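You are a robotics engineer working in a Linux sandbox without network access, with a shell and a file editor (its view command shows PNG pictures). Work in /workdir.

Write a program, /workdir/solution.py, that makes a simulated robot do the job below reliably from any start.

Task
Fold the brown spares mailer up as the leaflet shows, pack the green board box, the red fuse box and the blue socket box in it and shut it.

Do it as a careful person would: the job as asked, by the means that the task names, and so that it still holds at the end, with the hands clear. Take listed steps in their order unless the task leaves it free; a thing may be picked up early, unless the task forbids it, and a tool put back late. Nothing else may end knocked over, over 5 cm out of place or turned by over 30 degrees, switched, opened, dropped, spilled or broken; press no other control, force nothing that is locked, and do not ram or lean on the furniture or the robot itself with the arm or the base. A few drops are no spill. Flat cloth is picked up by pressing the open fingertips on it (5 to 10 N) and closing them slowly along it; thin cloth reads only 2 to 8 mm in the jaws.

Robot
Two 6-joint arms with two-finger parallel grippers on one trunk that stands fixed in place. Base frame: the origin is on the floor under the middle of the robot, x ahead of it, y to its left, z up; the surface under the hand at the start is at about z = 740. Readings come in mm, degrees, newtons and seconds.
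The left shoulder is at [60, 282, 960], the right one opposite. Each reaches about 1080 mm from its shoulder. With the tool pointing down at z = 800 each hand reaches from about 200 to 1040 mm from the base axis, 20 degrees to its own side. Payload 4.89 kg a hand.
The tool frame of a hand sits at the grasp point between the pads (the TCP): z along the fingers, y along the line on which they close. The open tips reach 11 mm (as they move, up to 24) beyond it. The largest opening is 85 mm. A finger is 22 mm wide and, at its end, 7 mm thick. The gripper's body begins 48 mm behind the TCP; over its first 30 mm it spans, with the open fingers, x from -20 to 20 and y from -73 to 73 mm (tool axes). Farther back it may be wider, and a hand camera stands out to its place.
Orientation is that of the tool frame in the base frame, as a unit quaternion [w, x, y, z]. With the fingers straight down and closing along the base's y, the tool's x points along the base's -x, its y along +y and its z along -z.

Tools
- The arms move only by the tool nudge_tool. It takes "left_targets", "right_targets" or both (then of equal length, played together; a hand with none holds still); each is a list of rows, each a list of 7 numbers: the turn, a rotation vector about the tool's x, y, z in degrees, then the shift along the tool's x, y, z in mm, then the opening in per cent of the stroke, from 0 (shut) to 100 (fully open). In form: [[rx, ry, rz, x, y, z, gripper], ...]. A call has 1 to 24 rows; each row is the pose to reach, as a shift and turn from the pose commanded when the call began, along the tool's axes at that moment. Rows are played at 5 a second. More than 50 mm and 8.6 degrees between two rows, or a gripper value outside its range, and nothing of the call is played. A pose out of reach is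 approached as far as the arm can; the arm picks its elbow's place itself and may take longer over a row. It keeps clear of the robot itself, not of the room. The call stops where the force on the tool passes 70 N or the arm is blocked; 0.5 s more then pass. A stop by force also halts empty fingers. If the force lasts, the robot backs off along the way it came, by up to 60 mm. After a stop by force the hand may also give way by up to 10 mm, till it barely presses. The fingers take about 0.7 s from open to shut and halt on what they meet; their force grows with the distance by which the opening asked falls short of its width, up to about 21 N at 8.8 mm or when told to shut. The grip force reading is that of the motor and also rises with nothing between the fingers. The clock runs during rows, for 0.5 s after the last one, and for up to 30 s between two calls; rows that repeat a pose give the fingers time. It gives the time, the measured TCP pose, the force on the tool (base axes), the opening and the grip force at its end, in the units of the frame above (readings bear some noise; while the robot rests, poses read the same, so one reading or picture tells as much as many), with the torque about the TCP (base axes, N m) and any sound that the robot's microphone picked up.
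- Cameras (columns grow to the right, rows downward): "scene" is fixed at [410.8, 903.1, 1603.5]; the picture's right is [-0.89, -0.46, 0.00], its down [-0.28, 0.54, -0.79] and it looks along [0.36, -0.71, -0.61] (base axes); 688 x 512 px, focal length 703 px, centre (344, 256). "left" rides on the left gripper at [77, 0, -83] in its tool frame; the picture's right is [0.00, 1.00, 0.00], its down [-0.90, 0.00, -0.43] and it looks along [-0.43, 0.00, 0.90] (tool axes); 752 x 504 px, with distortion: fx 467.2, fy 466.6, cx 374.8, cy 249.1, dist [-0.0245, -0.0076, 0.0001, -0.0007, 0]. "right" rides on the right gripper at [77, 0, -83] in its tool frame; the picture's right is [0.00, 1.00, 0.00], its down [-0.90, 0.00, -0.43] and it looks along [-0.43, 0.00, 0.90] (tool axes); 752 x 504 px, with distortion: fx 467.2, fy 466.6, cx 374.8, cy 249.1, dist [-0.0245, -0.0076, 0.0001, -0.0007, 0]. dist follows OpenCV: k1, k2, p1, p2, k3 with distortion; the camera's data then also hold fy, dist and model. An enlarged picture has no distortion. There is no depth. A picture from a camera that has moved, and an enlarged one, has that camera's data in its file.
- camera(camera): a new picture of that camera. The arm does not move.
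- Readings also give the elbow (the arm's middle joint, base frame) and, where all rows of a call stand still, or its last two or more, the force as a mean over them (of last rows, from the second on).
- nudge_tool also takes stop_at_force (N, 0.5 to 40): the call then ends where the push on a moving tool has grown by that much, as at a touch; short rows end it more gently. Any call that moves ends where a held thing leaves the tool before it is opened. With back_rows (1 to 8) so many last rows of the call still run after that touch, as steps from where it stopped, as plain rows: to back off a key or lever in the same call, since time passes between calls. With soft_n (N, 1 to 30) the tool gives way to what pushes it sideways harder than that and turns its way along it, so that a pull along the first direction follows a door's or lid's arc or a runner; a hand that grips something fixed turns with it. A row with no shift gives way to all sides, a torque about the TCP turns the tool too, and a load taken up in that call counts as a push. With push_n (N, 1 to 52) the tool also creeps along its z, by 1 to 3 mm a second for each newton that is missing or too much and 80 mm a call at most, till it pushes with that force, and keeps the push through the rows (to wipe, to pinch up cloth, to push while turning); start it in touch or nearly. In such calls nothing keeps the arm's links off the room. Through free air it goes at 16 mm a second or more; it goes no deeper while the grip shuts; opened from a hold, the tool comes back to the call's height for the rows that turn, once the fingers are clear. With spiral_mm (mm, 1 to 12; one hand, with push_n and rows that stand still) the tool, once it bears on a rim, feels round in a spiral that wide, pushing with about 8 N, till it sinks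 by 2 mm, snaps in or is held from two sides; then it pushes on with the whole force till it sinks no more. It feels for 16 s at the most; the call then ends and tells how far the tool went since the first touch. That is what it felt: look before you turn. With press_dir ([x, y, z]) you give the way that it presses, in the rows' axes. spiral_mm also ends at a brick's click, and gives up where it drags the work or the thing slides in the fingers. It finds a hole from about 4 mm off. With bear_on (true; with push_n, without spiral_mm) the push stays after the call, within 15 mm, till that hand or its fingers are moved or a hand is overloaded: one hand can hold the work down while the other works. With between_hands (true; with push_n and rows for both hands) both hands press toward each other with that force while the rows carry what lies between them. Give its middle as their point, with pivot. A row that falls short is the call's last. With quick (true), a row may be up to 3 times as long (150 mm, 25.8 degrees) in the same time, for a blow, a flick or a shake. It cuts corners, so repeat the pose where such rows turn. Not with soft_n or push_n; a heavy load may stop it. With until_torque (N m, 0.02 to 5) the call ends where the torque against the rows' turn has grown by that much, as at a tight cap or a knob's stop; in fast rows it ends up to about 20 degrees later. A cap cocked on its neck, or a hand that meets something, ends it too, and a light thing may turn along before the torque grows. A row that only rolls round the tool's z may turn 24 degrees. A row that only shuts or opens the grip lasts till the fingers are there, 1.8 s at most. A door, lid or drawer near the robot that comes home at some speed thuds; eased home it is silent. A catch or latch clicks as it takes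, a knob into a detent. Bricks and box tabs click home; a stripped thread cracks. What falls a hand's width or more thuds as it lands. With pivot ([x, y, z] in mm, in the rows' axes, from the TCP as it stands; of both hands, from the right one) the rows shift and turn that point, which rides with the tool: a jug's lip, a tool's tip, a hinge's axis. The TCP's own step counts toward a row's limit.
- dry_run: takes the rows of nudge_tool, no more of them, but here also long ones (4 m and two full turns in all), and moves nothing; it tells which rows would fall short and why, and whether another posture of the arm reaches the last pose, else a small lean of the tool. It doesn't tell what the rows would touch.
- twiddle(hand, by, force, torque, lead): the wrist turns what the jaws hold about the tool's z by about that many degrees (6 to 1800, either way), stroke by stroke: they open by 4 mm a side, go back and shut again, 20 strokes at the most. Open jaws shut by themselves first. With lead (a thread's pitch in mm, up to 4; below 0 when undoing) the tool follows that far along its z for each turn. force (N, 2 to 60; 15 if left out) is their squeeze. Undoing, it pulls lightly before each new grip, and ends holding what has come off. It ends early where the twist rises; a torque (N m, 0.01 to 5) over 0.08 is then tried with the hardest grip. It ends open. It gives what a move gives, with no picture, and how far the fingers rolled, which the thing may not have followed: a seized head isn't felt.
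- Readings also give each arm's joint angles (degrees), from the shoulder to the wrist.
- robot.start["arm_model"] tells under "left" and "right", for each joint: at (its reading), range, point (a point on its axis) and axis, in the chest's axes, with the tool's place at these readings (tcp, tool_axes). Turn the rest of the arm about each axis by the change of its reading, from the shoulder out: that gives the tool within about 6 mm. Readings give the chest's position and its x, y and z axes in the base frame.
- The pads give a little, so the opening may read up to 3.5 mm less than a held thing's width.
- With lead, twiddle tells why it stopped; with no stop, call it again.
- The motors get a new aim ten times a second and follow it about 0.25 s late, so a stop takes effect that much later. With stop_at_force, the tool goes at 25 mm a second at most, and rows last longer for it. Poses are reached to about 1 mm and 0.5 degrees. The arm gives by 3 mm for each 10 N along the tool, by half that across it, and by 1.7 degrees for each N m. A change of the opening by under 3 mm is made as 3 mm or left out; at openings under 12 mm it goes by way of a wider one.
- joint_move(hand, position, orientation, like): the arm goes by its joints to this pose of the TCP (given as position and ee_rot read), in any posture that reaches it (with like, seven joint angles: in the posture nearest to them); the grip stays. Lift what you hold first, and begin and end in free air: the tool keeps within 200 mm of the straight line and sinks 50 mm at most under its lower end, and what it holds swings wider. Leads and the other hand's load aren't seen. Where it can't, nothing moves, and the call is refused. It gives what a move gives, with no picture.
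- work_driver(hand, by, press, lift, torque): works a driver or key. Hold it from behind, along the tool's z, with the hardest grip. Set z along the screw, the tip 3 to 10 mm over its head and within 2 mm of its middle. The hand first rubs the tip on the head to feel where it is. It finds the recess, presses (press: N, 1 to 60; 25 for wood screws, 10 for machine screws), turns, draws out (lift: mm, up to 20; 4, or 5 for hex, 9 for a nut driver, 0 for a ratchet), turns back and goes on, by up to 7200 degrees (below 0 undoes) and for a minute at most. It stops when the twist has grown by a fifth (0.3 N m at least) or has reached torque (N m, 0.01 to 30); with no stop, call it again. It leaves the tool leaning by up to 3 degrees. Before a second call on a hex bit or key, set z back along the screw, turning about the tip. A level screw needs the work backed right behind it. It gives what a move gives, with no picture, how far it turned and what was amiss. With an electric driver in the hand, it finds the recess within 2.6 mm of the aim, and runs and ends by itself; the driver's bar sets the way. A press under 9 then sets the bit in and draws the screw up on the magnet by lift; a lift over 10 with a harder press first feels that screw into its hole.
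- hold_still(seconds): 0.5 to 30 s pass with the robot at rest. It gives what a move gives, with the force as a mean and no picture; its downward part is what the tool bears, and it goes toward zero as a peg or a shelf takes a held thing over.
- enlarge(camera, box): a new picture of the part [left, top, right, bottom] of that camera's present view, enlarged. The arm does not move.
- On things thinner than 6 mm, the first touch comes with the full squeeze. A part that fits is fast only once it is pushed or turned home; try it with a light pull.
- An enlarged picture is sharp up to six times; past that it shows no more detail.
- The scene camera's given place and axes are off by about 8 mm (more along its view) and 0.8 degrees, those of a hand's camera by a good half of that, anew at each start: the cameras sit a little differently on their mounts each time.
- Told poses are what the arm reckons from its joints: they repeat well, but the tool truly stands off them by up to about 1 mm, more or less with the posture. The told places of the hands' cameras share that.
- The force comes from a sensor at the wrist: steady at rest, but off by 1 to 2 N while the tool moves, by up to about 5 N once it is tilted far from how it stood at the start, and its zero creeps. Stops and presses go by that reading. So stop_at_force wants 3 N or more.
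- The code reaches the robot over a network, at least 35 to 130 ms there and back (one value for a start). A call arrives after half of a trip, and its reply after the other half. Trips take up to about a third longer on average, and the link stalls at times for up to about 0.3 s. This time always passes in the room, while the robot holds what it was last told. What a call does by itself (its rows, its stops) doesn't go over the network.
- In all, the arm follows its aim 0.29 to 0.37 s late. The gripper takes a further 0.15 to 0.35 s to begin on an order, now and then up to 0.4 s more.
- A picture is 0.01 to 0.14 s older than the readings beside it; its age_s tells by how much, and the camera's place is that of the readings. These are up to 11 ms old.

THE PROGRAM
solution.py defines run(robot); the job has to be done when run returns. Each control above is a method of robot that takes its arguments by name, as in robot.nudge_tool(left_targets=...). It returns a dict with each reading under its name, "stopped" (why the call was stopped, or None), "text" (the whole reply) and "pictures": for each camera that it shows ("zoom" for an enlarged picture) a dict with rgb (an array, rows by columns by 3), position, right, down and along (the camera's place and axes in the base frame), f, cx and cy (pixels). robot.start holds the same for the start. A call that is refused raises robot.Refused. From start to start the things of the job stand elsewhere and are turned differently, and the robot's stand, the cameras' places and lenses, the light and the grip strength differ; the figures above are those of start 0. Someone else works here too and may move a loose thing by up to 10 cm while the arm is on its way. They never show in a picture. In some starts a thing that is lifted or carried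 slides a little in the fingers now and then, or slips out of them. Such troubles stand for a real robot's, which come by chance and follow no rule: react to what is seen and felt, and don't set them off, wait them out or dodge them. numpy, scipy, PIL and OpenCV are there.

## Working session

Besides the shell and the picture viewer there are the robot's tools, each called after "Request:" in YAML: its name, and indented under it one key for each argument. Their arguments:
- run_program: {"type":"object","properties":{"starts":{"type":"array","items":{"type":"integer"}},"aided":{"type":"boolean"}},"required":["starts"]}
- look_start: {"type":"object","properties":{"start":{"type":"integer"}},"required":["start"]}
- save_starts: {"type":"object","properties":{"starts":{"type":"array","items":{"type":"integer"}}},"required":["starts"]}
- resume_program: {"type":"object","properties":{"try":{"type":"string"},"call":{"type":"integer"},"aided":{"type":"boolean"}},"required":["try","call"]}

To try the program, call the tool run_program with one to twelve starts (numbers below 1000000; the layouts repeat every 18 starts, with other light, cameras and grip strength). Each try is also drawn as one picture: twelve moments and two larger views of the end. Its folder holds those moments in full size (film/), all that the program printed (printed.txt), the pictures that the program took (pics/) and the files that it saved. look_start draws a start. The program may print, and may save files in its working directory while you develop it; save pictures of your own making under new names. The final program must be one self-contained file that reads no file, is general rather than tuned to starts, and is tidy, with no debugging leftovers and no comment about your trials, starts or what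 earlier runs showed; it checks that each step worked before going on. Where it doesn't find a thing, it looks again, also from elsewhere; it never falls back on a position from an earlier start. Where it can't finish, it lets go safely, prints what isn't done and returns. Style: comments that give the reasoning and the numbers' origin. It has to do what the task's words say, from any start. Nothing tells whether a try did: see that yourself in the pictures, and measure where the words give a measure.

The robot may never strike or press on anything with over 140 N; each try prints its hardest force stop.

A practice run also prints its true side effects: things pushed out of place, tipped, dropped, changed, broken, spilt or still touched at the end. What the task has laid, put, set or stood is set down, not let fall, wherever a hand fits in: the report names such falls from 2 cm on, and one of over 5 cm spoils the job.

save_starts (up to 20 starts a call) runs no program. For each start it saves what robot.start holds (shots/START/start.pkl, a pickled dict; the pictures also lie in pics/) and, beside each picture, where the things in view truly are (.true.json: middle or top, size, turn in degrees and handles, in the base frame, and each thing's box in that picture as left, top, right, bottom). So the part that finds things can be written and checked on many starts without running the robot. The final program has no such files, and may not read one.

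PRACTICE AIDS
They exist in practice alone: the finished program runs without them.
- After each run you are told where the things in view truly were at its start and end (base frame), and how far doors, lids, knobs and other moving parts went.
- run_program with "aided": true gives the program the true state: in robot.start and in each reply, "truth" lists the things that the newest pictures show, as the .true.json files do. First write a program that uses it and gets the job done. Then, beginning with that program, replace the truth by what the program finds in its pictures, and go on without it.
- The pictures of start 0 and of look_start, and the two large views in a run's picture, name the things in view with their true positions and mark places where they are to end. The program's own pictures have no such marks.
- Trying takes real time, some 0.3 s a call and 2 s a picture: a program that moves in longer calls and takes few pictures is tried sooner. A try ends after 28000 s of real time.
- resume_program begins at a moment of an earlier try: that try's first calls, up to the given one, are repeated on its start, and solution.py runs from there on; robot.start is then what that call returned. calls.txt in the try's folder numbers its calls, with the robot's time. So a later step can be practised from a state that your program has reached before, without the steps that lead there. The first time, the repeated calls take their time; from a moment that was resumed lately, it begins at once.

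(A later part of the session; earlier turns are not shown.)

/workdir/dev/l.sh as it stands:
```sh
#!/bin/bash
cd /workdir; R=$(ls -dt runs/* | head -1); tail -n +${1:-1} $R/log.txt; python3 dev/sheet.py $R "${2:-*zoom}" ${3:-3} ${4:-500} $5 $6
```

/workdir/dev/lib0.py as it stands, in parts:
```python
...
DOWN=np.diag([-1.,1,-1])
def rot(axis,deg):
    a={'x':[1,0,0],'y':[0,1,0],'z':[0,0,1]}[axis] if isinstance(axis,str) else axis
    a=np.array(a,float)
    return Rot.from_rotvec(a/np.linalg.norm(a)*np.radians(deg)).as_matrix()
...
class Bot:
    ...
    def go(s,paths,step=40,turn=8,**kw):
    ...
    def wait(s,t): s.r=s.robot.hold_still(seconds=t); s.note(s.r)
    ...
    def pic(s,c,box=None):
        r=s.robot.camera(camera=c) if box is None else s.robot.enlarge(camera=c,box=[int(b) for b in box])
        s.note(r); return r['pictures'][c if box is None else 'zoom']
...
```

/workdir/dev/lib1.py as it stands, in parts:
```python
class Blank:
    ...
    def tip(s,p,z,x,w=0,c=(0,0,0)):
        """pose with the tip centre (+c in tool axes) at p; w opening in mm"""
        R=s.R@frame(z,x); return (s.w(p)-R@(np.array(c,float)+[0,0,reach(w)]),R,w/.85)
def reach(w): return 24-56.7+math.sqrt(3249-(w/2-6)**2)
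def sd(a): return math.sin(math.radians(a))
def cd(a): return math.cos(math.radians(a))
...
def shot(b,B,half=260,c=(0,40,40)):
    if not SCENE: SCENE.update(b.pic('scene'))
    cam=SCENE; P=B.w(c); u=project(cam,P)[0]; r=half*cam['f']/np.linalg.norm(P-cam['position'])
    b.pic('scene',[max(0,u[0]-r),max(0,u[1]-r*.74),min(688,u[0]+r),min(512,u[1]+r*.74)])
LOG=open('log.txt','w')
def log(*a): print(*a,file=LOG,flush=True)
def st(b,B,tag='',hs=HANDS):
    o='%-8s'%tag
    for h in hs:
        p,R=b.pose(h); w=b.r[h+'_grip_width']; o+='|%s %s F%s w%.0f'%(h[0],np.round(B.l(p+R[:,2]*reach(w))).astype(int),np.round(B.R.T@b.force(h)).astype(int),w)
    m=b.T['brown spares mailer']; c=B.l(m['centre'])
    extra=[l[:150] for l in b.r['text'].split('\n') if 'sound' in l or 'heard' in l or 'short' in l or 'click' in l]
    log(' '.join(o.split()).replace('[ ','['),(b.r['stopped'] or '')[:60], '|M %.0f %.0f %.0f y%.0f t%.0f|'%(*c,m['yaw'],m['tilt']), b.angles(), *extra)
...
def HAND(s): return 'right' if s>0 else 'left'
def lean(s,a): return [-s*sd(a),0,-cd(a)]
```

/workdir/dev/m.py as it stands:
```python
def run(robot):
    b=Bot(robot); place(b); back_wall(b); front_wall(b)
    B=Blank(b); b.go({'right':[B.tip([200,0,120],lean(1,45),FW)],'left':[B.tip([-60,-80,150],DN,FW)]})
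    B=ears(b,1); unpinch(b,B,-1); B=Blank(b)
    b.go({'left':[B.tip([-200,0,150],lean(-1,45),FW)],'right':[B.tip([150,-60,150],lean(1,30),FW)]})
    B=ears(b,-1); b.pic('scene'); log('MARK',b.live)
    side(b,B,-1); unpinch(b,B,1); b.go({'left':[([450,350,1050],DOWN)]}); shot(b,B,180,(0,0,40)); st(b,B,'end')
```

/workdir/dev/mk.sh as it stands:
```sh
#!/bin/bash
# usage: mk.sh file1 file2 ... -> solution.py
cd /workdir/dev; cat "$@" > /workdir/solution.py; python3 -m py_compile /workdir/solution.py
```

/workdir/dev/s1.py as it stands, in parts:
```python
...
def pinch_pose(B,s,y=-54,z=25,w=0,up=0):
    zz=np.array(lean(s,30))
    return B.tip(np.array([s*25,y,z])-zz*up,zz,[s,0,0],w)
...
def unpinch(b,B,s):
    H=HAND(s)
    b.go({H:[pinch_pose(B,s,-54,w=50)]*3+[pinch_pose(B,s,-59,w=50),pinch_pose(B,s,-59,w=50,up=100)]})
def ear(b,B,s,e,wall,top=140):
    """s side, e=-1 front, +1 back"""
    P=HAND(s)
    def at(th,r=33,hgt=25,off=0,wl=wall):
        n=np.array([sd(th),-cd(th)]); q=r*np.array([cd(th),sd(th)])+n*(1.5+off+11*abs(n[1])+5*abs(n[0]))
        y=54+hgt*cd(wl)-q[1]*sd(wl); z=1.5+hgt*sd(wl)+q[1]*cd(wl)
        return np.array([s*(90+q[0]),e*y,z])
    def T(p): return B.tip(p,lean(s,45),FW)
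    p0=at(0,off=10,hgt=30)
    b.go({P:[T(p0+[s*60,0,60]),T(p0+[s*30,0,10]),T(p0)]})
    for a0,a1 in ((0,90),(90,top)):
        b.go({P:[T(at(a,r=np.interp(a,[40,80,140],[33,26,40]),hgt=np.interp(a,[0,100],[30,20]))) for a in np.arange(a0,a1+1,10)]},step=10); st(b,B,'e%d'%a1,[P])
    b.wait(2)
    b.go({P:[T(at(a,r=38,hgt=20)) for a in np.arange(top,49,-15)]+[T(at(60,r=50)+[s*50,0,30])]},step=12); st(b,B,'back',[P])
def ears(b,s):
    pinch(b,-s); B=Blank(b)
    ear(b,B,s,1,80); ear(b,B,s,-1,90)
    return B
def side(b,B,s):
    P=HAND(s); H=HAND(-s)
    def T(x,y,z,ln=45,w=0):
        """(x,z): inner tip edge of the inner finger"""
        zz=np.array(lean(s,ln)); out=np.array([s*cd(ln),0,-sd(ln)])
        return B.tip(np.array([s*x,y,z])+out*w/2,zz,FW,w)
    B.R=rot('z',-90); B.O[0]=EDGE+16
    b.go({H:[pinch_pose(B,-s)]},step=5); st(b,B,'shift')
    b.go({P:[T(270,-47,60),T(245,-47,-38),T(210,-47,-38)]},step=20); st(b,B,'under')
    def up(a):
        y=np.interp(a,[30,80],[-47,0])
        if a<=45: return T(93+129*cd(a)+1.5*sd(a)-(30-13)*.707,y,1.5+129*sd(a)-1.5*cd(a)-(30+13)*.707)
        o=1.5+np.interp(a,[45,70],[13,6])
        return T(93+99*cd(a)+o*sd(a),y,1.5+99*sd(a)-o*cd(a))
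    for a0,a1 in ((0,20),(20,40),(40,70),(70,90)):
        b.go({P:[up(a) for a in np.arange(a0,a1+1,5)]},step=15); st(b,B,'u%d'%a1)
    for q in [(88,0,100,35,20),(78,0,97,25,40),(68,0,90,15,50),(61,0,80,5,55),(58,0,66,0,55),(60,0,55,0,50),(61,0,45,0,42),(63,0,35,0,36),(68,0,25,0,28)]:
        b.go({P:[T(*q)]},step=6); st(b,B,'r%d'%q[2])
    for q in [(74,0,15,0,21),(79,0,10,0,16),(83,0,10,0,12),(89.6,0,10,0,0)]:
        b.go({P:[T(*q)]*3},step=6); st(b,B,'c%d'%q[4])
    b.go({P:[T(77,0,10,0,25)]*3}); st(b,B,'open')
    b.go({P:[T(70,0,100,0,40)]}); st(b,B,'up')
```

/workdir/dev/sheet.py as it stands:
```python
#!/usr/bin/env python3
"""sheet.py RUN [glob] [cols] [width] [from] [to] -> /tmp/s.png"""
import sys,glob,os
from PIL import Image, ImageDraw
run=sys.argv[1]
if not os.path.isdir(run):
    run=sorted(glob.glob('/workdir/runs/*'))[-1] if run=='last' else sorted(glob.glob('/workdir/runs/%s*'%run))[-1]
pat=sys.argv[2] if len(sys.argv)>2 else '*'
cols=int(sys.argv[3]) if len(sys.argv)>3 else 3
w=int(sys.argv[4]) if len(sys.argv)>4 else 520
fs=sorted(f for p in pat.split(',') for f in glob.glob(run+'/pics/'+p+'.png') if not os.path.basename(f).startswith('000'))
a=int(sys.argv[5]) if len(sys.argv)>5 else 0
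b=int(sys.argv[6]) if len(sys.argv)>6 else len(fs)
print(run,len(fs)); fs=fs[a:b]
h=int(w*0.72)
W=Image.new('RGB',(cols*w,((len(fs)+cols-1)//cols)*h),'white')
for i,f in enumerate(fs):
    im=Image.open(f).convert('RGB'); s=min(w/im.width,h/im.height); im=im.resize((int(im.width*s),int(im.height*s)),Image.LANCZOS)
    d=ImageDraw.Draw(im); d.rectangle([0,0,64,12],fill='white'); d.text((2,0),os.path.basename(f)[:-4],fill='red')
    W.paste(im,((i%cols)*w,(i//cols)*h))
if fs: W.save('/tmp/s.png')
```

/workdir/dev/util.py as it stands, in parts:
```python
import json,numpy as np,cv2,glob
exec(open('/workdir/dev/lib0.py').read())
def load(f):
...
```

Request:
run_program:
  starts: [0]
  aided: true

```text
start 0: the program ran to its end; ended at 210 s after 88 calls; force stops 0; side effects: none; picture: runs/019_start0/film.png
truly, at the start (base frame, mm): brown spares mailer middle [733.0, 28.0, 741.0], turned -97.0 degrees; green board box middle [936.0, 244.0, 748.0], turned 158.0 degrees; brown spares mailer inside top [737.0, 27.0, 743.0], turned -97.0 degrees; red fuse box middle [762.0, -258.0, 748.0], turned -60.0 degrees; blue socket box middle [898.0, -198.0, 748.0], turned -15.0 degrees; brown spares mailer right inner wall middle [709.0, -162.0, 741.0], turned to 0.0 degrees (shut 90.0, open 0.0); brown spares mailer left inner wall middle [758.0, 217.0, 741.0], turned to 0.0 degrees (shut 90.0, open 0.0); brown spares mailer left front ear middle [665.0, 151.0, 741.0], turned to -0.0 degrees (shut 90.0, open 0.0); brown spares mailer right wall top middle [713.0, -129.0, 741.0], turned to 0.0 degrees (shut 90.0, open 0.0); brown spares mailer right front ear middle [637.0, -75.0, 741.0], turned to -0.0 degrees (shut 90.0, open 0.0); brown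 spares mailer left wall top middle [753.0, 184.0, 741.0], turned to 0.0 degrees (shut 90.0, open 0.0); brown spares mailer right outer wall middle [718.0, -96.0, 741.0], turned to -0.0 degrees (shut 90.0, open 0.0); brown spares mailer left outer wall middle [749.0, 151.0, 741.0], turned to -0.0 degrees (shut 90.0, open 0.0); brown spares mailer right back ear middle [801.0, -96.0, 741.0], turned to 0.0 degrees (shut 90.0, open 0.0); brown spares mailer left back ear middle [830.0, 130.0, 741.0], turned to 0.0 degrees (shut 90.0, open 0.0); brown spares mailer front wall middle [650.0, 38.0, 741.0], turned to 0.0 degrees (shut 90.0, open 0.0)
truly, at the end (base frame, mm): brown spares mailer middle [602.0, 10.0, 741.0], turned -90.0 degrees; green board box middle [936.0, 244.0, 748.0], turned 158.0 degrees; brown spares mailer inside top [606.0, 10.0, 743.0], turned -90.0 degrees; blue socket box middle [898.0, -198.0, 748.0], turned -15.0 degrees; brown spares mailer right front ear middle [565.0, -87.0, 774.0], turned to 74.0 degrees (shut 90.0, open 0.0); brown spares mailer front wall middle [542.0, 10.0, 771.0], turned to 79.5 degrees (shut 90.0, open 0.0); brown spares mailer right lid wing middle [672.0, -89.0, 855.0], turned to 42.3 degrees (shut 90.0, open 0.0); brown spares mailer right back ear middle [642.0, -88.0, 776.0], turned to 69.1 degrees (shut 90.0, open 0.0); brown spares mailer right outer wall middle [602.0, -114.0, 742.0], turned to 0.4 degrees (shut 90.0, open 0.0); brown spares mailer right wall top middle [602.0, -148.0, 742.0], turned to 0.9 degrees (shut 90.0, open 0.0); brown spares mailer lid middle [687.0, 10.0, 851.0], turned to 0.2 degrees (shut 90.0, open 0.0); brown spares mailer right inner wall middle [602.0, -181.0, 743.0],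 turned to 1.1 degrees (shut 90.0, open 0.0); brown spares mailer back wall middle [664.0, 10.0, 771.0], turned to 74.0 degrees (shut 90.0, open 0.0); brown spares mailer tuck flap middle [708.0, 10.0, 927.0], turned to 1.3 degrees (shut 90.0, open 0.0); brown spares mailer left front ear middle [565.0, 105.0, 774.0], turned to 77.7 degrees (shut 90.0, open 0.0); brown spares mailer left inner wall middle [602.0, 118.0, 811.0], turned to 67.4 degrees (shut 90.0, open 0.0)
truly, parts that move: brown spares mailer right inner wall turns from 90 (shut) to 0 (open) degrees: 0 at the start, 0 to 1.7 on the way, 1.1 at the end; brown spares mailer left inner wall turns from 90 (shut) to 0 (open) degrees: 0 at the start, 0 to 116.6 on the way, 67.4 at the end; brown spares mailer left front ear turns from 90 (shut) to 0 (open) degrees: -0 at the start, -0 to 138 on the way, 77.7 at the end; brown spares mailer right wall top turns from 90 (shut) to 0 (open) degrees: 0 at the start, -0.4 to 2.8 on the way, 0.9 at the end; brown spares mailer right front ear turns from 90 (shut) to 0 (open) degrees: -0 at the start, -0 to 133.3 on the way, 74 at the end; brown spares mailer left wall top turns from 90 (shut) to 0 (open) degrees: 0 at the start, 0 to 62.8 on the way, 31 at the end; brown spares mailer right outer wall turns from 90 (shut) to 0 (open) degrees: -0 at the start, -5.6 to 2.4 on the way, 0.4 at the end; brown spares mailer left outer wall turns from 90 (shut) to 0 (open) degrees: -0 at the start, -0 to 90.4 on the way, 49.8 at the end
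```

```bash
cd /workdir; dev/l.sh 15 '*zoom' 1 700 | sed -E 's/ (riw|rwt|row|tf)=-?[0-9]+//g; s/ [a-z]+=-?1\b//g'; grep camera $(ls -dt runs/*|head -1)/calls.txt
```

```text
a145 |l [-40 -101 111] F[-1 0 4] w0|r [150 5 6] F[1 -6 39] w0  |M 2 -2 2 y-91 t0| lid=15 rbe=-3
held |l [-41 -102 110] F[-1 -2 4] w0|r [150 5 6] F[1 -6 39] w0  |M 2 -2 2 y-91 t0| lid=14 rbe=-5
back |l [-42 134 173] F[-1 -1 2] w0|r [150 5 6] F[1 -5 38] w0  |M 2 -2 2 y-91 t0| bw=80
done |l [-199 170 200] F[-1 -1 2] w0|r [150 5 40] F[2 3 -1] w0  |M 2 -2 2 y-91 t0| bw=80
hold |l [-15 -148 -20] F[-1 1 0] w0|r [20 5 6] F[3 -5 34] w0  |M 0 0 1 y-91 t0| bw=80
under |l [-14 -114 -20] F[0 1 0] w0|r [20 5 6] F[3 -5 34] w0  |M 0 0 1 y-91 t0| bw=80
a60 |l [-15 -88 35] F[0 -2 -4] w0|r [20 5 6] F[3 -4 34] w0  |M 0 0 1 y-91 t0| bw=80 fw=59
a100 |l [-15 -57 43] F[0 -2 -1] w0|r [20 5 6] F[3 -4 34] w0  |M 0 0 1 y-91 t0| bw=80 fw=97
a130 |l [-15 -33 35] F[-1 -1 3] w0|r [20 5 6] F[3 -3 34] w0  |M 0 0 1 y-91 t0| bw=80 fw=126
a140 |l [-14 -28 30] F[-2 -4 7] w0|r [20 6 6] F[3 -2 33] w0  |M -0 1 1 y-91 t0| bw=80 fw=133
held |l [-15 -27 30] F[-2 -3 7] w0|r [20 6 6] F[3 -1 34] w0  |M -0 1 1 y-91 t0| bw=80 fw=134
back |l [-15 -128 72] F[-1 1 -1] w0|r [20 6 6] F[3 -2 34] w0  |M -0 1 1 y-91 t0| bw=80 fw=79
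done |l [-15 -128 71] F[-1 1 -1] w0|r [20 5 100] F[2 3 -1] w0  |M -0 1 1 y-91 t0| bw=80 fw=79
pinch |l [-25 -55 24] F[0 -2 0] w3  |M -2 -1 2 y-91 t0| bw=78 fw=90
e90 |r [101 32 31] F[13 6 3] w0  |M -9 -0 4 y-89 t1| bw=95 fw=91 low=2 rbe=63 rlw=22
e140 |r [68 22 28] F[6 2 0] w0  |M -6 1 4 y-89 t1| bw=82 fw=90 rbe=124 rlw=79
back |r [175 21 63] F[2 3 0] w0  |M -4 -0 4 y-91 t1| bw=81 fw=90 rbe=69 rlw=42
e90 |r [97 -26 23] F[3 2 0] w0  |M -4 1 4 y-90 t1| bw=80 fw=90 rbe=69 rfe=80 rlw=42
e140 |r [68 -18 22] F[3 3 0] w0  |M -4 -0 4 y-91 t1| bw=80 fw=90 rbe=69 rfe=133 rlw=42
back |r [174 -16 57] F[2 3 0] w0  |M -3 -0 3 y-91 t1| bw=80 fw=90 rbe=69 rfe=74 rlw=42
pinch |r [24 -54 25] F[1 2 0] w3  |M 1 0 2 y-91 t0| bw=79 fw=90 rbe=69 rfe=74 rlw=42
e90 |l [-98 29 28] F[-5 -1 3] w0  |M 6 2 2 y-94 t0| bw=86 fw=90 lbe=78 llw=43 rbe=69 rfe=74
e140 |l [-69 22 27] F[-4 -2 3] w0  |M 3 2 2 y-93 t0| bw=80 fw=90 lbe=125 llw=84 rbe=69 rfe=74
back |l [-175 21 62] F[0 -1 1] w0  |M 1 0 2 y-91 t0| bw=78 fw=90 lbe=70 llw=46 rbe=69 rfe=74
e90 |l [-97 -26 22] F[-2 -2 2] w0  |M 1 1 2 y-92 t0| bw=78 fw=90 lbe=70 lfe=84 llw=46 rbe=69 rfe=74
e140 |l [-68 -19 21] F[-2 -1 2] w0  |M 1 0 2 y-91 t0| bw=78 fw=90 lbe=70 lfe=138 llw=46 rbe=69 rfe=74
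back |l [-175 -17 56] F[0 -2 1] w0  |M 1 0 2 y-91 t0| bw=78 fw=90 lbe=70 lfe=77 llw=46 rbe=69 rfe=74
MARK ['brown spares mailer', 'green board box', 'inside', 'red fuse box', 'blue socket box', 'front wall', 'right front ear', 'left inner wall', 'left wall top', 'left outer wall', 'left front ear', 'right back ear', 'right outer wall', 'left back ear', 'back wall', 'left lid wing']
shift |l [-175 -7 56] F[0 -1 1] w0|r [24 -54 25] F[1 2 0] w3  |M 1 -0 2 y-90 t0| bw=77 fw=90 lbe=70 lfe=77 llw=46 rbe=69 rfe=74
under |l [-210 -47 -38] F[-1 -2 2] w0|r [24 -54 25] F[1 2 0] w3  |M 1 -0 2 y-90 t0| bw=77 fw=90 lfe=77 rbe=69 rfe=74 rlw=42
u20 |l [-203 -48 13] F[-2 -2 1] w0|r [24 -54 26] F[2 2 0] w3  |M 1 -0 2 y-90 t0| bw=77 fw=90 lfe=77 liw=6 low=12 lwt=6 rbe=69 rfe=74 rlw=42
u40 |l [-181 -38 53] F[-2 -2 0] w0|r [25 -53 27] F[1 3 4] w3  |M 2 2 3 y-91 t1| bw=77 fw=88 lbe=70 lfe=78 liw=10 low=27 lwt=12 rbe=69 rfe=74
u70 |l [-134 -10 92] F[-2 -1 1] w0|r [25 -54 25] F[2 3 0] w3  |M 2 1 2 y-90 t0| bw=71 fw=90 lbe=78 lfe=87 liw=7 llw=46 low=63 lwt=8 rbe=69 rfe=74
u90 |l [-101 -1 100] F[-2 -2 2] w0|r [25 -54 25] F[2 2 0] w3  |M 2 1 2 y-90 t0| bw=71 fw=90 lbe=86 lfe=89 liw=6 llw=46 low=82 lwt=7 rbe=69 rfe=74
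r100 |l [-97 -1 94] F[-1 -1 2] w20|r [25 -54 25] F[1 2 -1] w3  |M 2 1 2 y-90 t0| bw=71 fw=90 lbe=90 lfe=90 liw=6 llw=46 low=90 lwt=6 rbe=69 rfe=74
r97 |l [-97 0 89] F[-1 0 3] w40|r [25 -54 25] F[2 1 -1] w3  |M 2 1 2 y-90 t0| bw=71 fw=90 lbe=91 lfe=90 liw=13 llw=46 low=90 lwt=15 rbe=69 rfe=74
r90 |l [-93 0 84] F[-1 -1 3] w50|r [25 -54 25] F[3 1 0] w3  |M 2 1 2 y-90 t0| bw=71 fw=90 lbe=92 lfe=90 liw=14 llw=46 low=90 lwt=33 rbe=69 rfe=74
r80 |l [-89 -1 78] F[0 0 2] w56|r [25 -54 25] F[2 1 0] w3  |M 2 1 2 y-90 t0| bw=71 fw=90 lbe=96 lfe=90 liw=13 llw=46 low=90 lwt=52 rbe=69 rfe=74
r66 |l [-86 0 66] F[0 0 2] w55|r [25 -54 25] F[2 2 -1] w3  |M 2 1 2 y-90 t0| bw=71 fw=90 lbe=98 lfe=90 liw=28 llw=46 low=90 lwt=63 rbe=69 rfe=74
r55 |l [-85 -1 56] F[0 0 4] w51|r [25 -54 25] F[2 1 0] w3  |M 2 1 2 y-90 t0| bw=72 fw=90 lbe=97 lfe=90 liw=52 llw=46 low=90 lwt=60 rbe=69 rfe=74
r45 |l [-82 -1 45] F[1 1 3] w43|r [24 -54 25] F[1 2 -1] w3  |M 2 1 2 y-90 t0| bw=71 fw=90 lbe=92 lfe=89 liw=78 llw=46 low=89 lwt=53 rbe=69 rfe=74
r35 |l [-80 0 36] F[2 0 4] w37|r [24 -54 25] F[1 2 -1] w3  |M 2 1 2 y-90 t0| bw=72 fw=90 lbe=89 lfe=89 liw=94 llw=46 low=88 lwt=47 rbe=69 rfe=74
r25 |l [-79 0 31] F[7 -1 12] w30|r [24 -54 25] F[-2 3 0] w3  |M 1 1 1 y-90 t0| bw=72 fw=90 lbe=89 lfe=89 liw=104 llw=46 low=89 lwt=44 rbe=69 rfe=74
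c21 |l [-81 1 25] F[9 -2 23] w28|r [24 -54 25] F[-3 3 -2] w3  |M 1 1 1 y-90 t0| bw=72 fw=90 lbe=89 lfe=90 liw=111 llw=46 low=89 lwt=43 rbe=69 rfe=74
c16 |l [-82 1 20] F[10 -2 23] w23|r [23 -54 25] F[-2 3 -1] w3  |M 0 0 2 y-90 t0| bw=72 fw=90 lbe=89 lfe=90 liw=116 llw=46 low=90 lwt=45 rbe=69 rfe=74
c12 |l [-84 1 19] F[12 0 21] w21|r [23 -54 25] F[-4 3 -1] w3  |M 0 1 2 y-90 t0| bw=73 fw=90 lbe=89 lfe=90 liw=116 llw=46 low=90 lwt=48 rbe=69 rfe=74
c0 |l [-85 1 19] F[10 0 20] w19|r [23 -54 25] F[-4 3 -1] w3  |M 0 1 2 y-90 t0| bw=73 fw=90 lbe=89 lfe=90 liw=117 llw=46 low=90 lwt=50 rbe=69 rfe=74
open |l [-85 0 17] F[13 -1 15] w28|r [22 -53 25] F[-8 4 -1] w3  |M -2 1 1 y-89 t0| bw=74 fw=90 lbe=89 lfe=90 liw=112 llw=46 low=90 lwt=46 rbe=69 rfe=74
up |l [-90 -1 99] F[0 0 0] w40|r [25 -54 26] F[1 1 0] w3  |M 1 1 2 y-90 t0| bw=74 fw=90 lbe=74 lfe=86 liw=67 llw=46 low=50 lwt=31 rbe=69 rfe=74
end |l [-339 -152 287] F[0 1 0] w40|r [74 -59 112] F[1 2 0] w50  |M 1 1 1 y-90 t0| bw=74 fw=80 lfe=78 rbe=69 rfe=74 rlw=42
runs/019_start0 1
1 0.1 s camera
6 10.6 s camera
63 168.3 s camera
87 209.5 s camera
```

```bash
cd /workdir; cat > dev/geo.py <<'E'
import sys,os,numpy as np,math,cv2
exec(open('/workdir/dev/lib0.py').read())
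exec(open('/workdir/dev/lib1.py').read().replace("open('log.txt','w')","sys.stdout"))
from scipy.spatial import ConvexHull
def rect(x0,x1,y0,y1): return [(x0,y0),(x1,y0),(x1,y1),(x0,y1)]
def sym(p): return p+[(-x,y) for x,y in p[::-1]]
EAR=[(90,57.5),(138,57),(140.5,60),(140.5,98),(115,112),(91,113)]
WING=[(82,117.5),(97,121),(110,130),(122,143),(135,164),(135,195),(82,213)]
PAN={'base':(None,None,None,rect(-93,93,-54,54)),
 'fw':('base',(0,-54),(-1,0,0),rect(-90.5,90.5,-115,-54)),
 'bw':('base',(0,54),(1,0,0),rect(-90.5,90.5,54,115)),
 'lid':('bw',(0,115),(1,0,0),rect(-82.5,82.5,115,219.7)),
 'tf':('lid',(0,219.7),(1,0,0),sym([(78.5,219.7),(78.5,256),(72.6,270),(58.5,276)]))}
for s,n in ((1,'r'),(-1,'l')):
    M=lambda p,e=1:[(s*x,e*y) for x,y in p]; ax=(0,-s,0)
    PAN[n+'fe']=('fw',(s*90,0),ax,M(EAR,-1)); PAN[n+'be']=('bw',(s*90,0),ax,M(EAR))
    PAN[n+'ow']=('base',(s*93,0),ax,M(rect(93,154.3,-55,55)))
    PAN[n+'wt']=(n+'ow',(s*154.3,0),ax,M(rect(154.3,161.1,-54,54)))
    PAN[n+'iw']=(n+'wt',(s*161.1,0),ax,M([(161.1,-52.5),(221,-49),(221,49),(161.1,52.5)]))
    PAN[n+'lw']=('lid',(s*82,0),ax,M(WING))
def frames(A):
    F={}
    for k,(par,o,ax,poly) in PAN.items():
        if par is None: F[k]=(np.eye(3),np.zeros(3)); continue
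        R0,t0=F[par]; o=np.array([*o,1.5]); R=rot(ax,A.get(k,0))
        F[k]=(R0@R,R0@(o-R@o)+t0)
    return F
PTS={}
for k,v in PAN.items():
    poly=np.array(v[3],np.float32); lo=poly.min(0); hi=poly.max(0)
    g=[(x,y) for x in np.arange(lo[0],hi[0],2.5) for y in np.arange(lo[1],hi[1],2.5) if cv2.pointPolygonTest(poly,(x,y),False)>0]
    for a,b_ in zip(poly,np.roll(poly,1,0)): g+=list(np.linspace(a,b_,int(np.linalg.norm(a-b_)/1.5)+2))
    PTS[k]=np.c_[np.array(g),np.full(len(g),1.5)]
def pieces(w):
    t=reach(w); P={}; a=w/2; o=w/85
    def ex(yh,x,sg): return [(sx*x,sg*y,t-h) for y,h in yh for sx in(1,-1)]
    for sg,n in ((1,'+'),(-1,'-')):
        P['pad'+n]=ex([(a,0),(a+6.5,0),(a+6.5,37),(a,37)],11,sg)
        P['back'+n]=ex([(a+6,6.5),(a+13,6.5),(a+13,45),(a+6,45)],11,sg)
        P['foll'+n]=ex([(a+6,37),(a+18,34),(a+33,45),(a+33,56),(a+6,56)],13.5,sg)
        P['link'+n]=ex([(a+6,52),(a+33,52),(63+12*o,82-(24-t)),(63+12*o,100-(24-t)),(10,110-(24-t))],19.5,sg)
    P['palm']=[(x,y,24-h) for x in(-19.5,19.5) for y,h in((20,74),(-20,74),(42,122),(-42,122))]
    P['body']=[(37.5*cd(q),37.5*sd(q),24-h) for q in range(0,360,30) for h in(105,170)]
    P['wrist']=[(46*cd(q),46*sd(q),24-h) for q in range(0,360,30) for h in(170,320)]
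    P['cam']=[(x,y,24-h) for x in(62,102) for y in(-20,20) for h in(100,138)]
    P['block']=[(x,y,24-h) for x in(-30,-55) for y in(-22,22) for h in(105,148)]
    return {k:np.array(v) for k,v in P.items()}
_c={}
def hulls(w):
    w=round(w)
    if w not in _c: _c[w]={k:(v,np.unique(np.round(ConvexHull(v).equations,5),axis=0)) for k,v in pieces(w).items()}
    return _c[w]
class B0(Blank):
    def __init__(s): s.R=np.eye(3); s.O=np.zeros(3)
BB=B0()
def clear(pose,A,lim=8,edge=None,other=None):
    p,R,g=pose; F=frames(A); out={}
    for n,(v,eq) in hulls(g*.85).items():
        for k,(Rk,tk) in F.items():
            q=(PTS[k]@Rk.T+tk-p)@R; d=(q@eq[:,:3].T+eq[:,3]).max(1).min()-1.5
            if d<lim and d<out.get(k,(99,))[0]: out[k]=(d,n)
        W=v@R.T+p
        if edge is not None: W=W[W[:,1]>edge]
        if len(W) and W[:,2].min()<min(lim,out.get('table',(99,))[0]): out['table']=(W[:,2].min(),n)
        if other is not None:
            for n2,(v2,_) in hulls(other[2]*.85).items():
                V=np.array([a+(b_-a)*f for a in v2 for b_ in v2 for f in(0,.25,.5)]); q=(V@other[1].T+other[0]-p)@R
                d=(q@eq[:,:3].T+eq[:,3]).max(1).min()
                if d<min(25,out.get('other',(99,))[0]): out['other']=(d,n+'/'+n2)
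    return ' '.join('%s:%s %.0f'%(k,n,d) for k,(d,n) in out.items())
E
cat > /tmp/t.py <<'E'
exec(open('/workdir/dev/geo.py').read())
B=BB; s=1
def at(th,r,hgt,wl,e=1,off=0):
    n=np.array([sd(th),-cd(th)]); q=r*np.array([cd(th),sd(th)])+n*(1.5+off+11*abs(n[1])+5*abs(n[0]))
    y=54+hgt*cd(wl)-q[1]*sd(wl); z=1.5+hgt*sd(wl)+q[1]*cd(wl)
    return np.array([s*(90+q[0]),e*y,z])
for ln,az1 in ((45,0),(60,0),(58,20),(55,30)):
  print(ln,az1)
  for th,wl in ((0,80),(0,92),(20,92),(40,92),(60,92),(80,88),(100,84),(120,80),(140,78),(155,76)):
    az=np.interp(th,[40,110],[0,az1])
    p=at(th,np.interp(th,[40,80,140],[35,30,40]),np.interp(th,[0,100],[28,22]),wl)
    z=[-sd(ln)*cd(az),sd(ln)*sd(az),-cd(ln)]
    print('  ',th,wl,p,clear(B.tip(p,z,[-sd(az),-cd(az),0]),dict(bw=wl,fw=90,rbe=th),lim=12))
E
python3 /tmp/t.py
```

```text
45 0
   0 80 [125.   71.2  26.9] rbe:back+ -4 rlw:link+ 2
   0 92 [125.   65.5  29.9] rbe:pad- -0 rlw:link+ 2
   20 92 [127.5  53.8  28.3] rbe:pad+ 0 rlw:link+ 4
   40 92 [125.3  40.7  26.7] rbe:pad+ -0 rlw:link+ 2
   60 92 [116.1  30.7  25.1] rbe:back+ 0 rlw:link+ -2
   80 88 [103.4  26.7  25.7] rbe:pad+ 0 rlw:link+ 9
   100 84 [92.4 22.2 27. ] rbe:pad+ 0 rlw:block 10
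   120 80 [81.5 21.  29.7] rbe:pad+ 0 rlw:block 3
   140 78 [67.8 23.6 30.5] rbe:pad+ 1 rlw:block -2
   155 76 [59.5 31.  29.9] rbe:pad+ 1 rlw:block -6
60 0
   0 80 [125.   71.2  26.9] rbe:back+ -3 row:back- 12 riw:link- 12
   0 92 [125.   65.5  29.9] rbe:back- -0
   20 92 [127.5  53.8  28.3] rbe:pad+ 0
   40 92 [125.3  40.7  26.7] rbe:pad+ 1 row:back- 11 riw:link- 11
   60 92 [116.1  30.7  25.1] rbe:pad+ 1 row:back- 11 riw:link- 8 table:link- 12
   80 88 [103.4  26.7  25.7] rbe:pad+ 1 rlw:link+ 10 row:back- 11 riw:link- 9
   100 84 [92.4 22.2 27. ] rbe:pad+ 1 row:back- 12 riw:link- 10
   120 80 [81.5 21.  29.7] rbe:pad+ 1
   140 78 [67.8 23.6 30.5] rbe:pad+ 1 rlw:block 10
   155 76 [59.5 31.  29.9] rbe:pad+ 1 bw:back- 12 rlw:block 4
58 20
   0 80 [125.   71.2  26.9] rbe:back+ -3 row:back- 11
   0 92 [125.   65.5  29.9] rbe:back- -0
   20 92 [127.5  53.8  28.3] rbe:pad+ 0
   40 92 [125.3  40.7  26.7] rbe:pad+ 1 row:back- 11
   60 92 [116.1  30.7  25.1] rbe:pad+ 0 row:back- 10 riw:link- 11
   80 88 [103.4  26.7  25.7] rbe:pad+ -0 row:back- 11 riw:link- 12
   100 84 [92.4 22.2 27. ] rbe:pad+ 2 base:back- 12 row:back- 12
   120 80 [81.5 21.  29.7] rbe:pad+ 4
   140 78 [67.8 23.6 30.5] rbe:pad+ 3
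   155 76 [59.5 31.  29.9] rbe:pad+ 2 rfe:cam 8
55 30
   0 80 [125.   71.2  26.9] rbe:back+ -3 row:back- 12
   0 92 [125.   65.5  29.9] rbe:back- -0
   20 92 [127.5  53.8  28.3] rbe:pad+ 0
   40 92 [125.3  40.7  26.7] rbe:pad+ 1 row:back- 12
   60 92 [116.1  30.7  25.1] rbe:pad+ -0 rlw:link+ 11 row:back- 11
   80 88 [103.4  26.7  25.7] bw:pad+ 11 rbe:pad+ -1 row:back- 11
   100 84 [92.4 22.2 27. ] rbe:pad+ 1 row:back- 12
   120 80 [81.5 21.  29.7] rbe:pad+ 4
   140 78 [67.8 23.6 30.5] rbe:pad+ 4 rfe:link- 10
   155 76 [59.5 31.  29.9] rbe:pad+ 3 rfe:cam 12
```

```bash
cd /workdir
python3 - <<'E'
s=open('dev/s1.py').read()
i=s.index('def ear('); j=s.index('def ears(')
s=s[:i]+'''def ear(b,B,s,e,wall,top=155):
    """s side, e=-1 front, +1 back"""
    P=HAND(s)
    def at(th,off=0,r=None,d=(0,0,0)):
        r=r or np.interp(th,[40,80,140],[35,30,40]); hgt=np.interp(th,[0,100],[28,22]); wl=wall
        n=np.array([sd(th),-cd(th)]); q=r*np.array([cd(th),sd(th)])+n*(1.5+off+11*abs(n[1])+5*abs(n[0]))
        y=54+hgt*cd(wl)-q[1]*sd(wl); z=1.5+hgt*sd(wl)+q[1]*cd(wl)
        az=np.interp(th,[40,110],[0,20 if e>0 else 0]); ln=58 if e>0 else 50
        return B.tip(np.array([s*(90+q[0]+d[0]),e*y+d[1],z+d[2]]),[-s*sd(ln)*cd(az),sd(ln)*sd(az),-cd(ln)],[-s*sd(az),-cd(az),0])
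    b.go({P:[at(0,14,d=(70,0,60)),at(0,14,d=(35,0,10)),at(0,14)]})
    for a0,a1 in ((0,90),(95,top)):
        b.go({P:[at(a) for a in np.arange(a0,a1+1,10)]},step=10); st(b,B,'e%d'%a1,[P])
    b.wait(5)
    b.go({P:[at(a,r=40) for a in np.arange(top,69,-15)]+[at(70,r=45,d=(50,0,30))]},step=12); st(b,B,'back',[P])
'''+s[j:]
s=s.replace("for q in [(88,0,100,35,20),(78,0,97,25,40),(68,0,90,15,50),(61,0,80,5,55),(58,0,66,0,55),","b.go({P:[T(*q) for q in [(88,0,100,35,20),(78,0,97,25,40),(68,0,90,15,50)]]},step=6)\n    for q in [(61,0,80,5,55),(58,0,66,0,55),")
open('dev/s1.py','w').write(s)
E
cat > dev/f.sh <<'E'
#!/bin/bash
# f.sh N grep-regex : filtered logs of the N newest runs
cd /workdir; for R in $(ls -dt runs/* | head -$1 | tac); do echo "== $R"; grep -E "$2" $R/log.txt | sed -E 's/ [a-z]+=-?[012]\b//g; s/ w0//g; s/ t0//; s/  +/ /g' | sed -E "${3:-s/x/x/}"; done
E
chmod +x dev/f.sh; dev/mk.sh lib0.py lib1.py s1.py m.py
```

```text
(no output)
```

Request:
run_program:
  starts: [18]
  aided: true

```text
start 18: the program ran to its end; ended at 221 s after 86 calls; force stops 0; side effects: none; picture: runs/020_start18/film.png
truly, at the start (base frame, mm): brown spares mailer middle [733.0, 28.0, 741.0], turned -97.0 degrees; green board box middle [936.0, 244.0, 748.0], turned 158.0 degrees; brown spares mailer inside top [737.0, 27.0, 743.0], turned -97.0 degrees; red fuse box middle [762.0, -258.0, 748.0], turned -60.0 degrees; blue socket box middle [898.0, -198.0, 748.0], turned -15.0 degrees; brown spares mailer right front ear middle [637.0, -75.0, 741.0], turned to -0.0 degrees (shut 90.0, open 0.0); brown spares mailer right inner wall middle [709.0, -162.0, 741.0], turned to 0.0 degrees (shut 90.0, open 0.0); brown spares mailer right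 wall top middle [713.0, -129.0, 741.0], turned to 0.0 degrees (shut 90.0, open 0.0); brown spares mailer right outer wall middle [718.0, -96.0, 741.0], turned to -0.0 degrees (shut 90.0, open 0.0); brown spares mailer front wall middle [650.0, 38.0, 741.0], turned to 0.0 degrees (shut 90.0, open 0.0); brown spares mailer left front ear middle [665.0, 151.0, 741.0], turned to -0.0 degrees (shut 90.0, open 0.0); brown spares mailer left inner wall middle [758.0, 217.0, 741.0], turned to 0.0 degrees (shut 90.0, open 0.0); brown spares mailer left wall top middle [753.0, 184.0, 741.0], turned to 0.0 degrees (shut 90.0, open 0.0); brown spares mailer right back ear middle [801.0, -96.0, 741.0], turned to 0.0 degrees (shut 90.0, open 0.0); brown spares mailer left outer wall middle [749.0, 151.0, 741.0], turned to -0.0 degrees (shut 90.0, open 0.0); brown spares mailer left back ear middle [830.0, 130.0, 741.0], turned to 0.0 degrees (shut 90.0, open 0.0)
truly, at the end (base frame, mm): brown spares mailer middle [602.0, 5.0, 741.0], turned -90.0 degrees; green board box middle [936.0, 244.0, 748.0], turned 158.0 degrees; brown spares mailer inside top [606.0, 5.0, 743.0], turned -90.0 degrees; red fuse box middle [762.0, -258.0, 748.0], turned -60.0 degrees; blue socket box middle [898.0, -198.0, 748.0], turned -15.0 degrees; brown spares mailer right front ear middle [567.0, -86.0, 774.0], turned to 88.4 degrees (shut 90.0, open 0.0); brown spares mailer front wall middle [543.0, 5.0, 771.0], turned to 79.9 degrees (shut 90.0, open 0.0); brown spares mailer right back ear middle [642.0, -88.0, 776.0], turned to 82.1 degrees (shut 90.0, open 0.0); brown spares mailer right outer wall middle [602.0, -119.0, 742.0], turned to 0.6 degrees (shut 90.0, open 0.0); brown spares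 mailer right lid wing middle [687.0, -99.0, 851.0], turned to 0.0 degrees (shut 90.0, open 0.0); brown spares mailer right wall top middle [602.0, -153.0, 742.0], turned to -0.3 degrees (shut 90.0, open 0.0); brown spares mailer lid middle [687.0, 5.0, 851.0], turned to 0.2 degrees (shut 90.0, open 0.0); brown spares mailer right inner wall middle [602.0, -186.0, 743.0], turned to 0.8 degrees (shut 90.0, open 0.0); brown spares mailer back wall middle [665.0, 5.0, 771.0], turned to 74.1 degrees (shut 90.0, open 0.0); brown spares mailer tuck flap middle [708.0, 5.0, 927.0], turned to 1.3 degrees (shut 90.0, open 0.0); brown spares mailer left front ear middle [566.0, 95.0, 774.0], turned to 89.2 degrees (shut 90.0, open 0.0)
truly, parts that move: brown spares mailer right front ear turns from 90 (shut) to 0 (open) degrees: -0 at the start, -0.1 to 151.7 on the way, 88.4 at the end; brown spares mailer right inner wall turns from 90 (shut) to 0 (open) degrees: 0 at the start, 0 to 0.8 on the way, 0.8 at the end; brown spares mailer right wall top turns from 90 (shut) to 0 (open) degrees: 0 at the start, -0.5 to 2.7 on the way, -0.3 at the end; brown spares mailer right outer wall turns from 90 (shut) to 0 (open) degrees: -0 at the start, -0 to 2.5 on the way, 0.6 at the end; brown spares mailer front wall turns from 90 (shut) to 0 (open) degrees: 0 at the start, -0.7 to 134.1 on the way, 79.9 at the end; brown spares mailer left front ear turns from 90 (shut) to 0 (open) degrees: -0 at the start, -0 to 153 on the way, 89.2 at the end; brown spares mailer left inner wall turns from 90 (shut) to 0 (open) degrees: 0 at the start, 0 to 115.8 on the way, 67.1 at the end; brown spares mailer left wall top turns from 90 (shut) to 0 (open) degrees: 0 at the start, 0 to 63.3 on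 the way, 31.6 at the end
```

```bash
cd /workdir; dev/f.sh 1 '^(placed|tilt|held|done|pinch|e[0-9]|back|u[0-9]|r[0-9]|c[0-9]|open|up|end)'; grep camera $(ls -dt runs/*|head -1)/calls.txt
```

```text
== runs/020_start18
placed |r [0 56 80] F[0 0 0] w85 |M -7 14 2 y-90| 
tilt |l [-110 249 14] F[3 0 -3]|r [25 -100 -13] F[1 -2 1] |M -0 -3 10 y-90 t17|
back |l [-57 226 82] F[2 0 -3]|r [10 6 6] F[3 -5 30] |M 1 -2 1 y-91| bw=32
held |l [-39 -102 111] F[3 0 -2]|r [150 6 6] F[1 -10 39] |M 2 -3 2 y-91| lid=13 rbe=-5
back |l [-42 134 174] F[2 0 -3]|r [150 6 6] F[0 -10 39] |M 2 -3 2 y-91| bw=80
done |l [-199 170 200] F[3 0 -3]|r [150 5 40] F[2 -2 0] |M 2 -3 2 y-91| bw=80
held |l [-15 -27 30] F[-1 -2 5]|r [20 6 6] F[3 -5 34] |M -0 1 1 y-91| bw=80 fw=134
back |l [-15 -128 72] F[0 0 -1]|r [20 6 6] F[3 -6 34] |M -0 1 1 y-91| bw=80 fw=80
done |l [-15 -127 72] F[0 1 -1]|r [20 5 99] F[1 -2 0] |M -0 1 1 y-91| bw=80 fw=80
pinch |l [-25 -54 25] F[2 0 -2] w3 |M -1 -0 2 y-91| bw=78 fw=90
e90 |r [96 27 29] F[4 -1 1] |M -1 -1 2 y-91| bw=88 fw=90 rbe=89
e155 |r [59 29 28] F[3 -1 1] |M -1 -0 2 y-90| bw=75 fw=90 rbe=145
back |r [164 20 62] F[2 -2 1] |M 0 0 2 y-91| bw=71 fw=90 rbe=82
e90 |r [96 -22 24] F[2 -3 0] |M -1 -0 2 y-90| bw=71 fw=90 rbe=82 rfe=85
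e155 |r [59 -25 24] F[2 -1 0] |M 0 -1 2 y-91| bw=71 fw=90 rbe=82 rfe=152
back |r [164 -15 56] F[1 -2 0] |M 0 0 2 y-91| bw=71 fw=90 rbe=82 rfe=88
pinch |r [25 -54 25] F[1 -2 0] w3 |M 1 1 2 y-91| bw=71 fw=90 rbe=82 rfe=88
e90 |l [-96 27 30] F[1 1 -3] |M 0 0 2 y-91| bw=89 fw=90 lbe=90 rbe=82 rfe=88
e155 |l [-59 29 28] F[2 0 -4] |M 0 0 2 y-91| bw=76 fw=90 lbe=145 rbe=82 rfe=88
back |l [-164 20 62] F[3 0 -4] |M 0 0 2 y-91| bw=71 fw=90 lbe=83 rbe=82 rfe=88
e90 |l [-96 -22 24] F[1 -1 -3] |M 0 0 2 y-92| bw=72 fw=90 lbe=83 lfe=86 rbe=82 rfe=88
e155 |l [-59 -24 24] F[1 1 -3] |M 0 0 2 y-91| bw=72 fw=90 lbe=83 lfe=153 rbe=82 rfe=88
back |l [-165 -15 55] F[3 0 -4] |M 0 0 2 y-91| bw=72 fw=90 lbe=83 lfe=89 rbe=82 rfe=88
u20 |l [-202 -47 13] F[1 0 -4]|r [25 -54 25] F[2 -2 0] w3 |M 1 1 2 y-90| bw=72 fw=90 lbe=83 lfe=89 liw=6 low=12 lwt=7 rbe=82 rfe=88
u40 |l [-180 -37 53] F[2 0 -4]|r [25 -54 26] F[2 -1 1] w3 |M 2 1 2 y-91| bw=72 fw=89 lbe=83 lfe=89 liw=7 low=31 lwt=8 rbe=82 rfe=88
u70 |l [-133 -9 92] F[1 0 -4]|r [25 -54 25] F[2 -1 1] w3 |M 2 1 2 y-90| bw=72 fw=89 lbe=83 lfe=89 liw=6 low=65 lwt=7 rbe=82 rfe=88
u90 |l [-100 1 101] F[1 0 -4]|r [25 -54 25] F[2 -1 1] w3 |M 2 1 2 y-90| bw=72 fw=90 lbe=87 lfe=89 liw=6 low=83 lwt=6 rbe=82 rfe=88
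r80 |l [-88 0 78] F[0 0 2] w56|r [25 -54 25] F[1 -1 0] w3 |M 2 1 2 y-90| bw=72 fw=90 lbe=96 lfe=90 liw=13 low=90 lwt=53 rbe=82 rfe=88
r66 |l [-85 0 67] F[0 0 3] w56|r [25 -54 25] F[1 -1 0] w3 |M 1 1 2 y-90| bw=72 fw=90 lbe=99 lfe=90 liw=25 low=90 lwt=63 rbe=82 rfe=88
r55 |l [-84 0 57] F[0 -1 4] w50|r [25 -54 25] F[1 -1 0] w3 |M 1 1 2 y-90| bw=72 fw=90 lbe=97 lfe=90 liw=50 low=90 lwt=60 rbe=82 rfe=88
r45 |l [-81 1 46] F[0 0 3] w42|r [25 -54 25] F[1 0 0] w3 |M 1 1 2 y-90| bw=72 fw=90 lbe=96 lfe=90 liw=74 low=90 lwt=54 rbe=82 rfe=88
r35 |l [-80 1 37] F[1 1 4] w37|r [25 -54 25] F[1 -1 0] w3 |M 1 1 2 y-90| bw=72 fw=90 lbe=92 lfe=90 liw=92 low=90 lwt=48 rbe=82 rfe=88
r25 |l [-80 1 30] F[3 0 13] w30|r [24 -54 25] F[0 0 0] w3 |M 1 1 2 y-90| bw=72 fw=90 lbe=89 lfe=89 liw=105 low=89 lwt=44 rbe=82 rfe=88
c21 |l [-81 1 28] F[4 -5 27] w26|r [24 -54 25] F[-1 1 0] w3 |M 1 1 2 y-90| bw=73 fw=90 lbe=89 lfe=90 liw=111 low=89 lwt=44 rbe=82 rfe=88
c16 |l [-83 2 24] F[6 -5 30] w22|r [24 -54 25] F[-1 1 0] w3 |M 1 1 2 y-90| bw=73 fw=90 lbe=89 lfe=90 liw=115 low=90 lwt=46 rbe=82 rfe=88
c12 |l [-85 2 22] F[9 -2 26] w19|r [24 -54 25] F[-2 1 0] w3 |M 1 1 2 y-90| bw=74 fw=90 lbe=89 lfe=90 liw=116 low=90 lwt=50 rbe=82 rfe=88
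c0 |l [-85 1 22] F[8 -2 26] w19|r [24 -54 25] F[-2 1 0] w3 |M 1 1 2 y-90| bw=74 fw=90 lbe=89 lfe=90 liw=115 low=90 lwt=51 rbe=82 rfe=88
open |l [-85 2 17] F[10 -1 14] w28|r [23 -54 25] F[-4 1 0] w3 |M -1 1 2 y-90| bw=75 fw=90 lbe=89 lfe=90 liw=112 low=89 lwt=48 rbe=82 rfe=88
up |l [-89 0 100] F[0 0 -1] w40|r [25 -54 25] F[1 -1 0] w3 |M 1 1 2 y-90| bw=75 fw=90 lbe=83 lfe=89 liw=67 low=51 lwt=32 rbe=82 rfe=88
end |l [-345 -151 287] F[1 0 -1] w40|r [75 -59 112] F[1 -1 0] w50 |M 0 1 1 y-90| bw=74 fw=80 lfe=89 rbe=82 rfe=88
1 0.1 s camera
6 10.7 s camera
63 181.1 s camera
85 221.1 s camera
```

```bash
cd /workdir; python3 - <<'E'
s=open('dev/s1.py').read()
s+='''
def nudge_back(b,B,s):
    P=HAND(s)
    def T(x,a,r=135): return B.tip([s*x,54+r*cd(a)+13*sd(a),1.5+r*sd(a)-13*cd(a)],lean(s,58),FW)
    b.go({P:[T(175,100,60),T(175,62),T(105,62)]}); b.go({P:[T(105,a) for a in (70,80,90,94)]},step=10); st(b,B,'nudge',[P])
    b.go({P:[T(105,a) for a in (90,85,80,75,70,65)]+[T(175,65)]},step=12); st(b,B,'back',[P])
'''
s=s.replace("""    b.go({H:[pinch_pose(B,-s)]},step=5); st(b,B,'shift')
""","""    b.go({H:[pinch_pose(B,-s)]},step=5); st(b,B,'shift'); nudge_back(b,B,s)
""")
open('dev/s1.py','w').write(s)
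E
cat > dev/m.py <<'E'
def run(robot):
    b=Bot(robot); b.grip['right']=0; b.pic('scene'); B=Blank(b); log(b.live)
    side(b,B,-1); unpinch(b,B,1); b.go({'left':[([450,350,1050],DOWN)]}); shot(b,B,180,(0,0,40)); st(b,B,'end')
E
dev/mk.sh lib0.py lib1.py s1.py m.py
```

```text
(no output)
```

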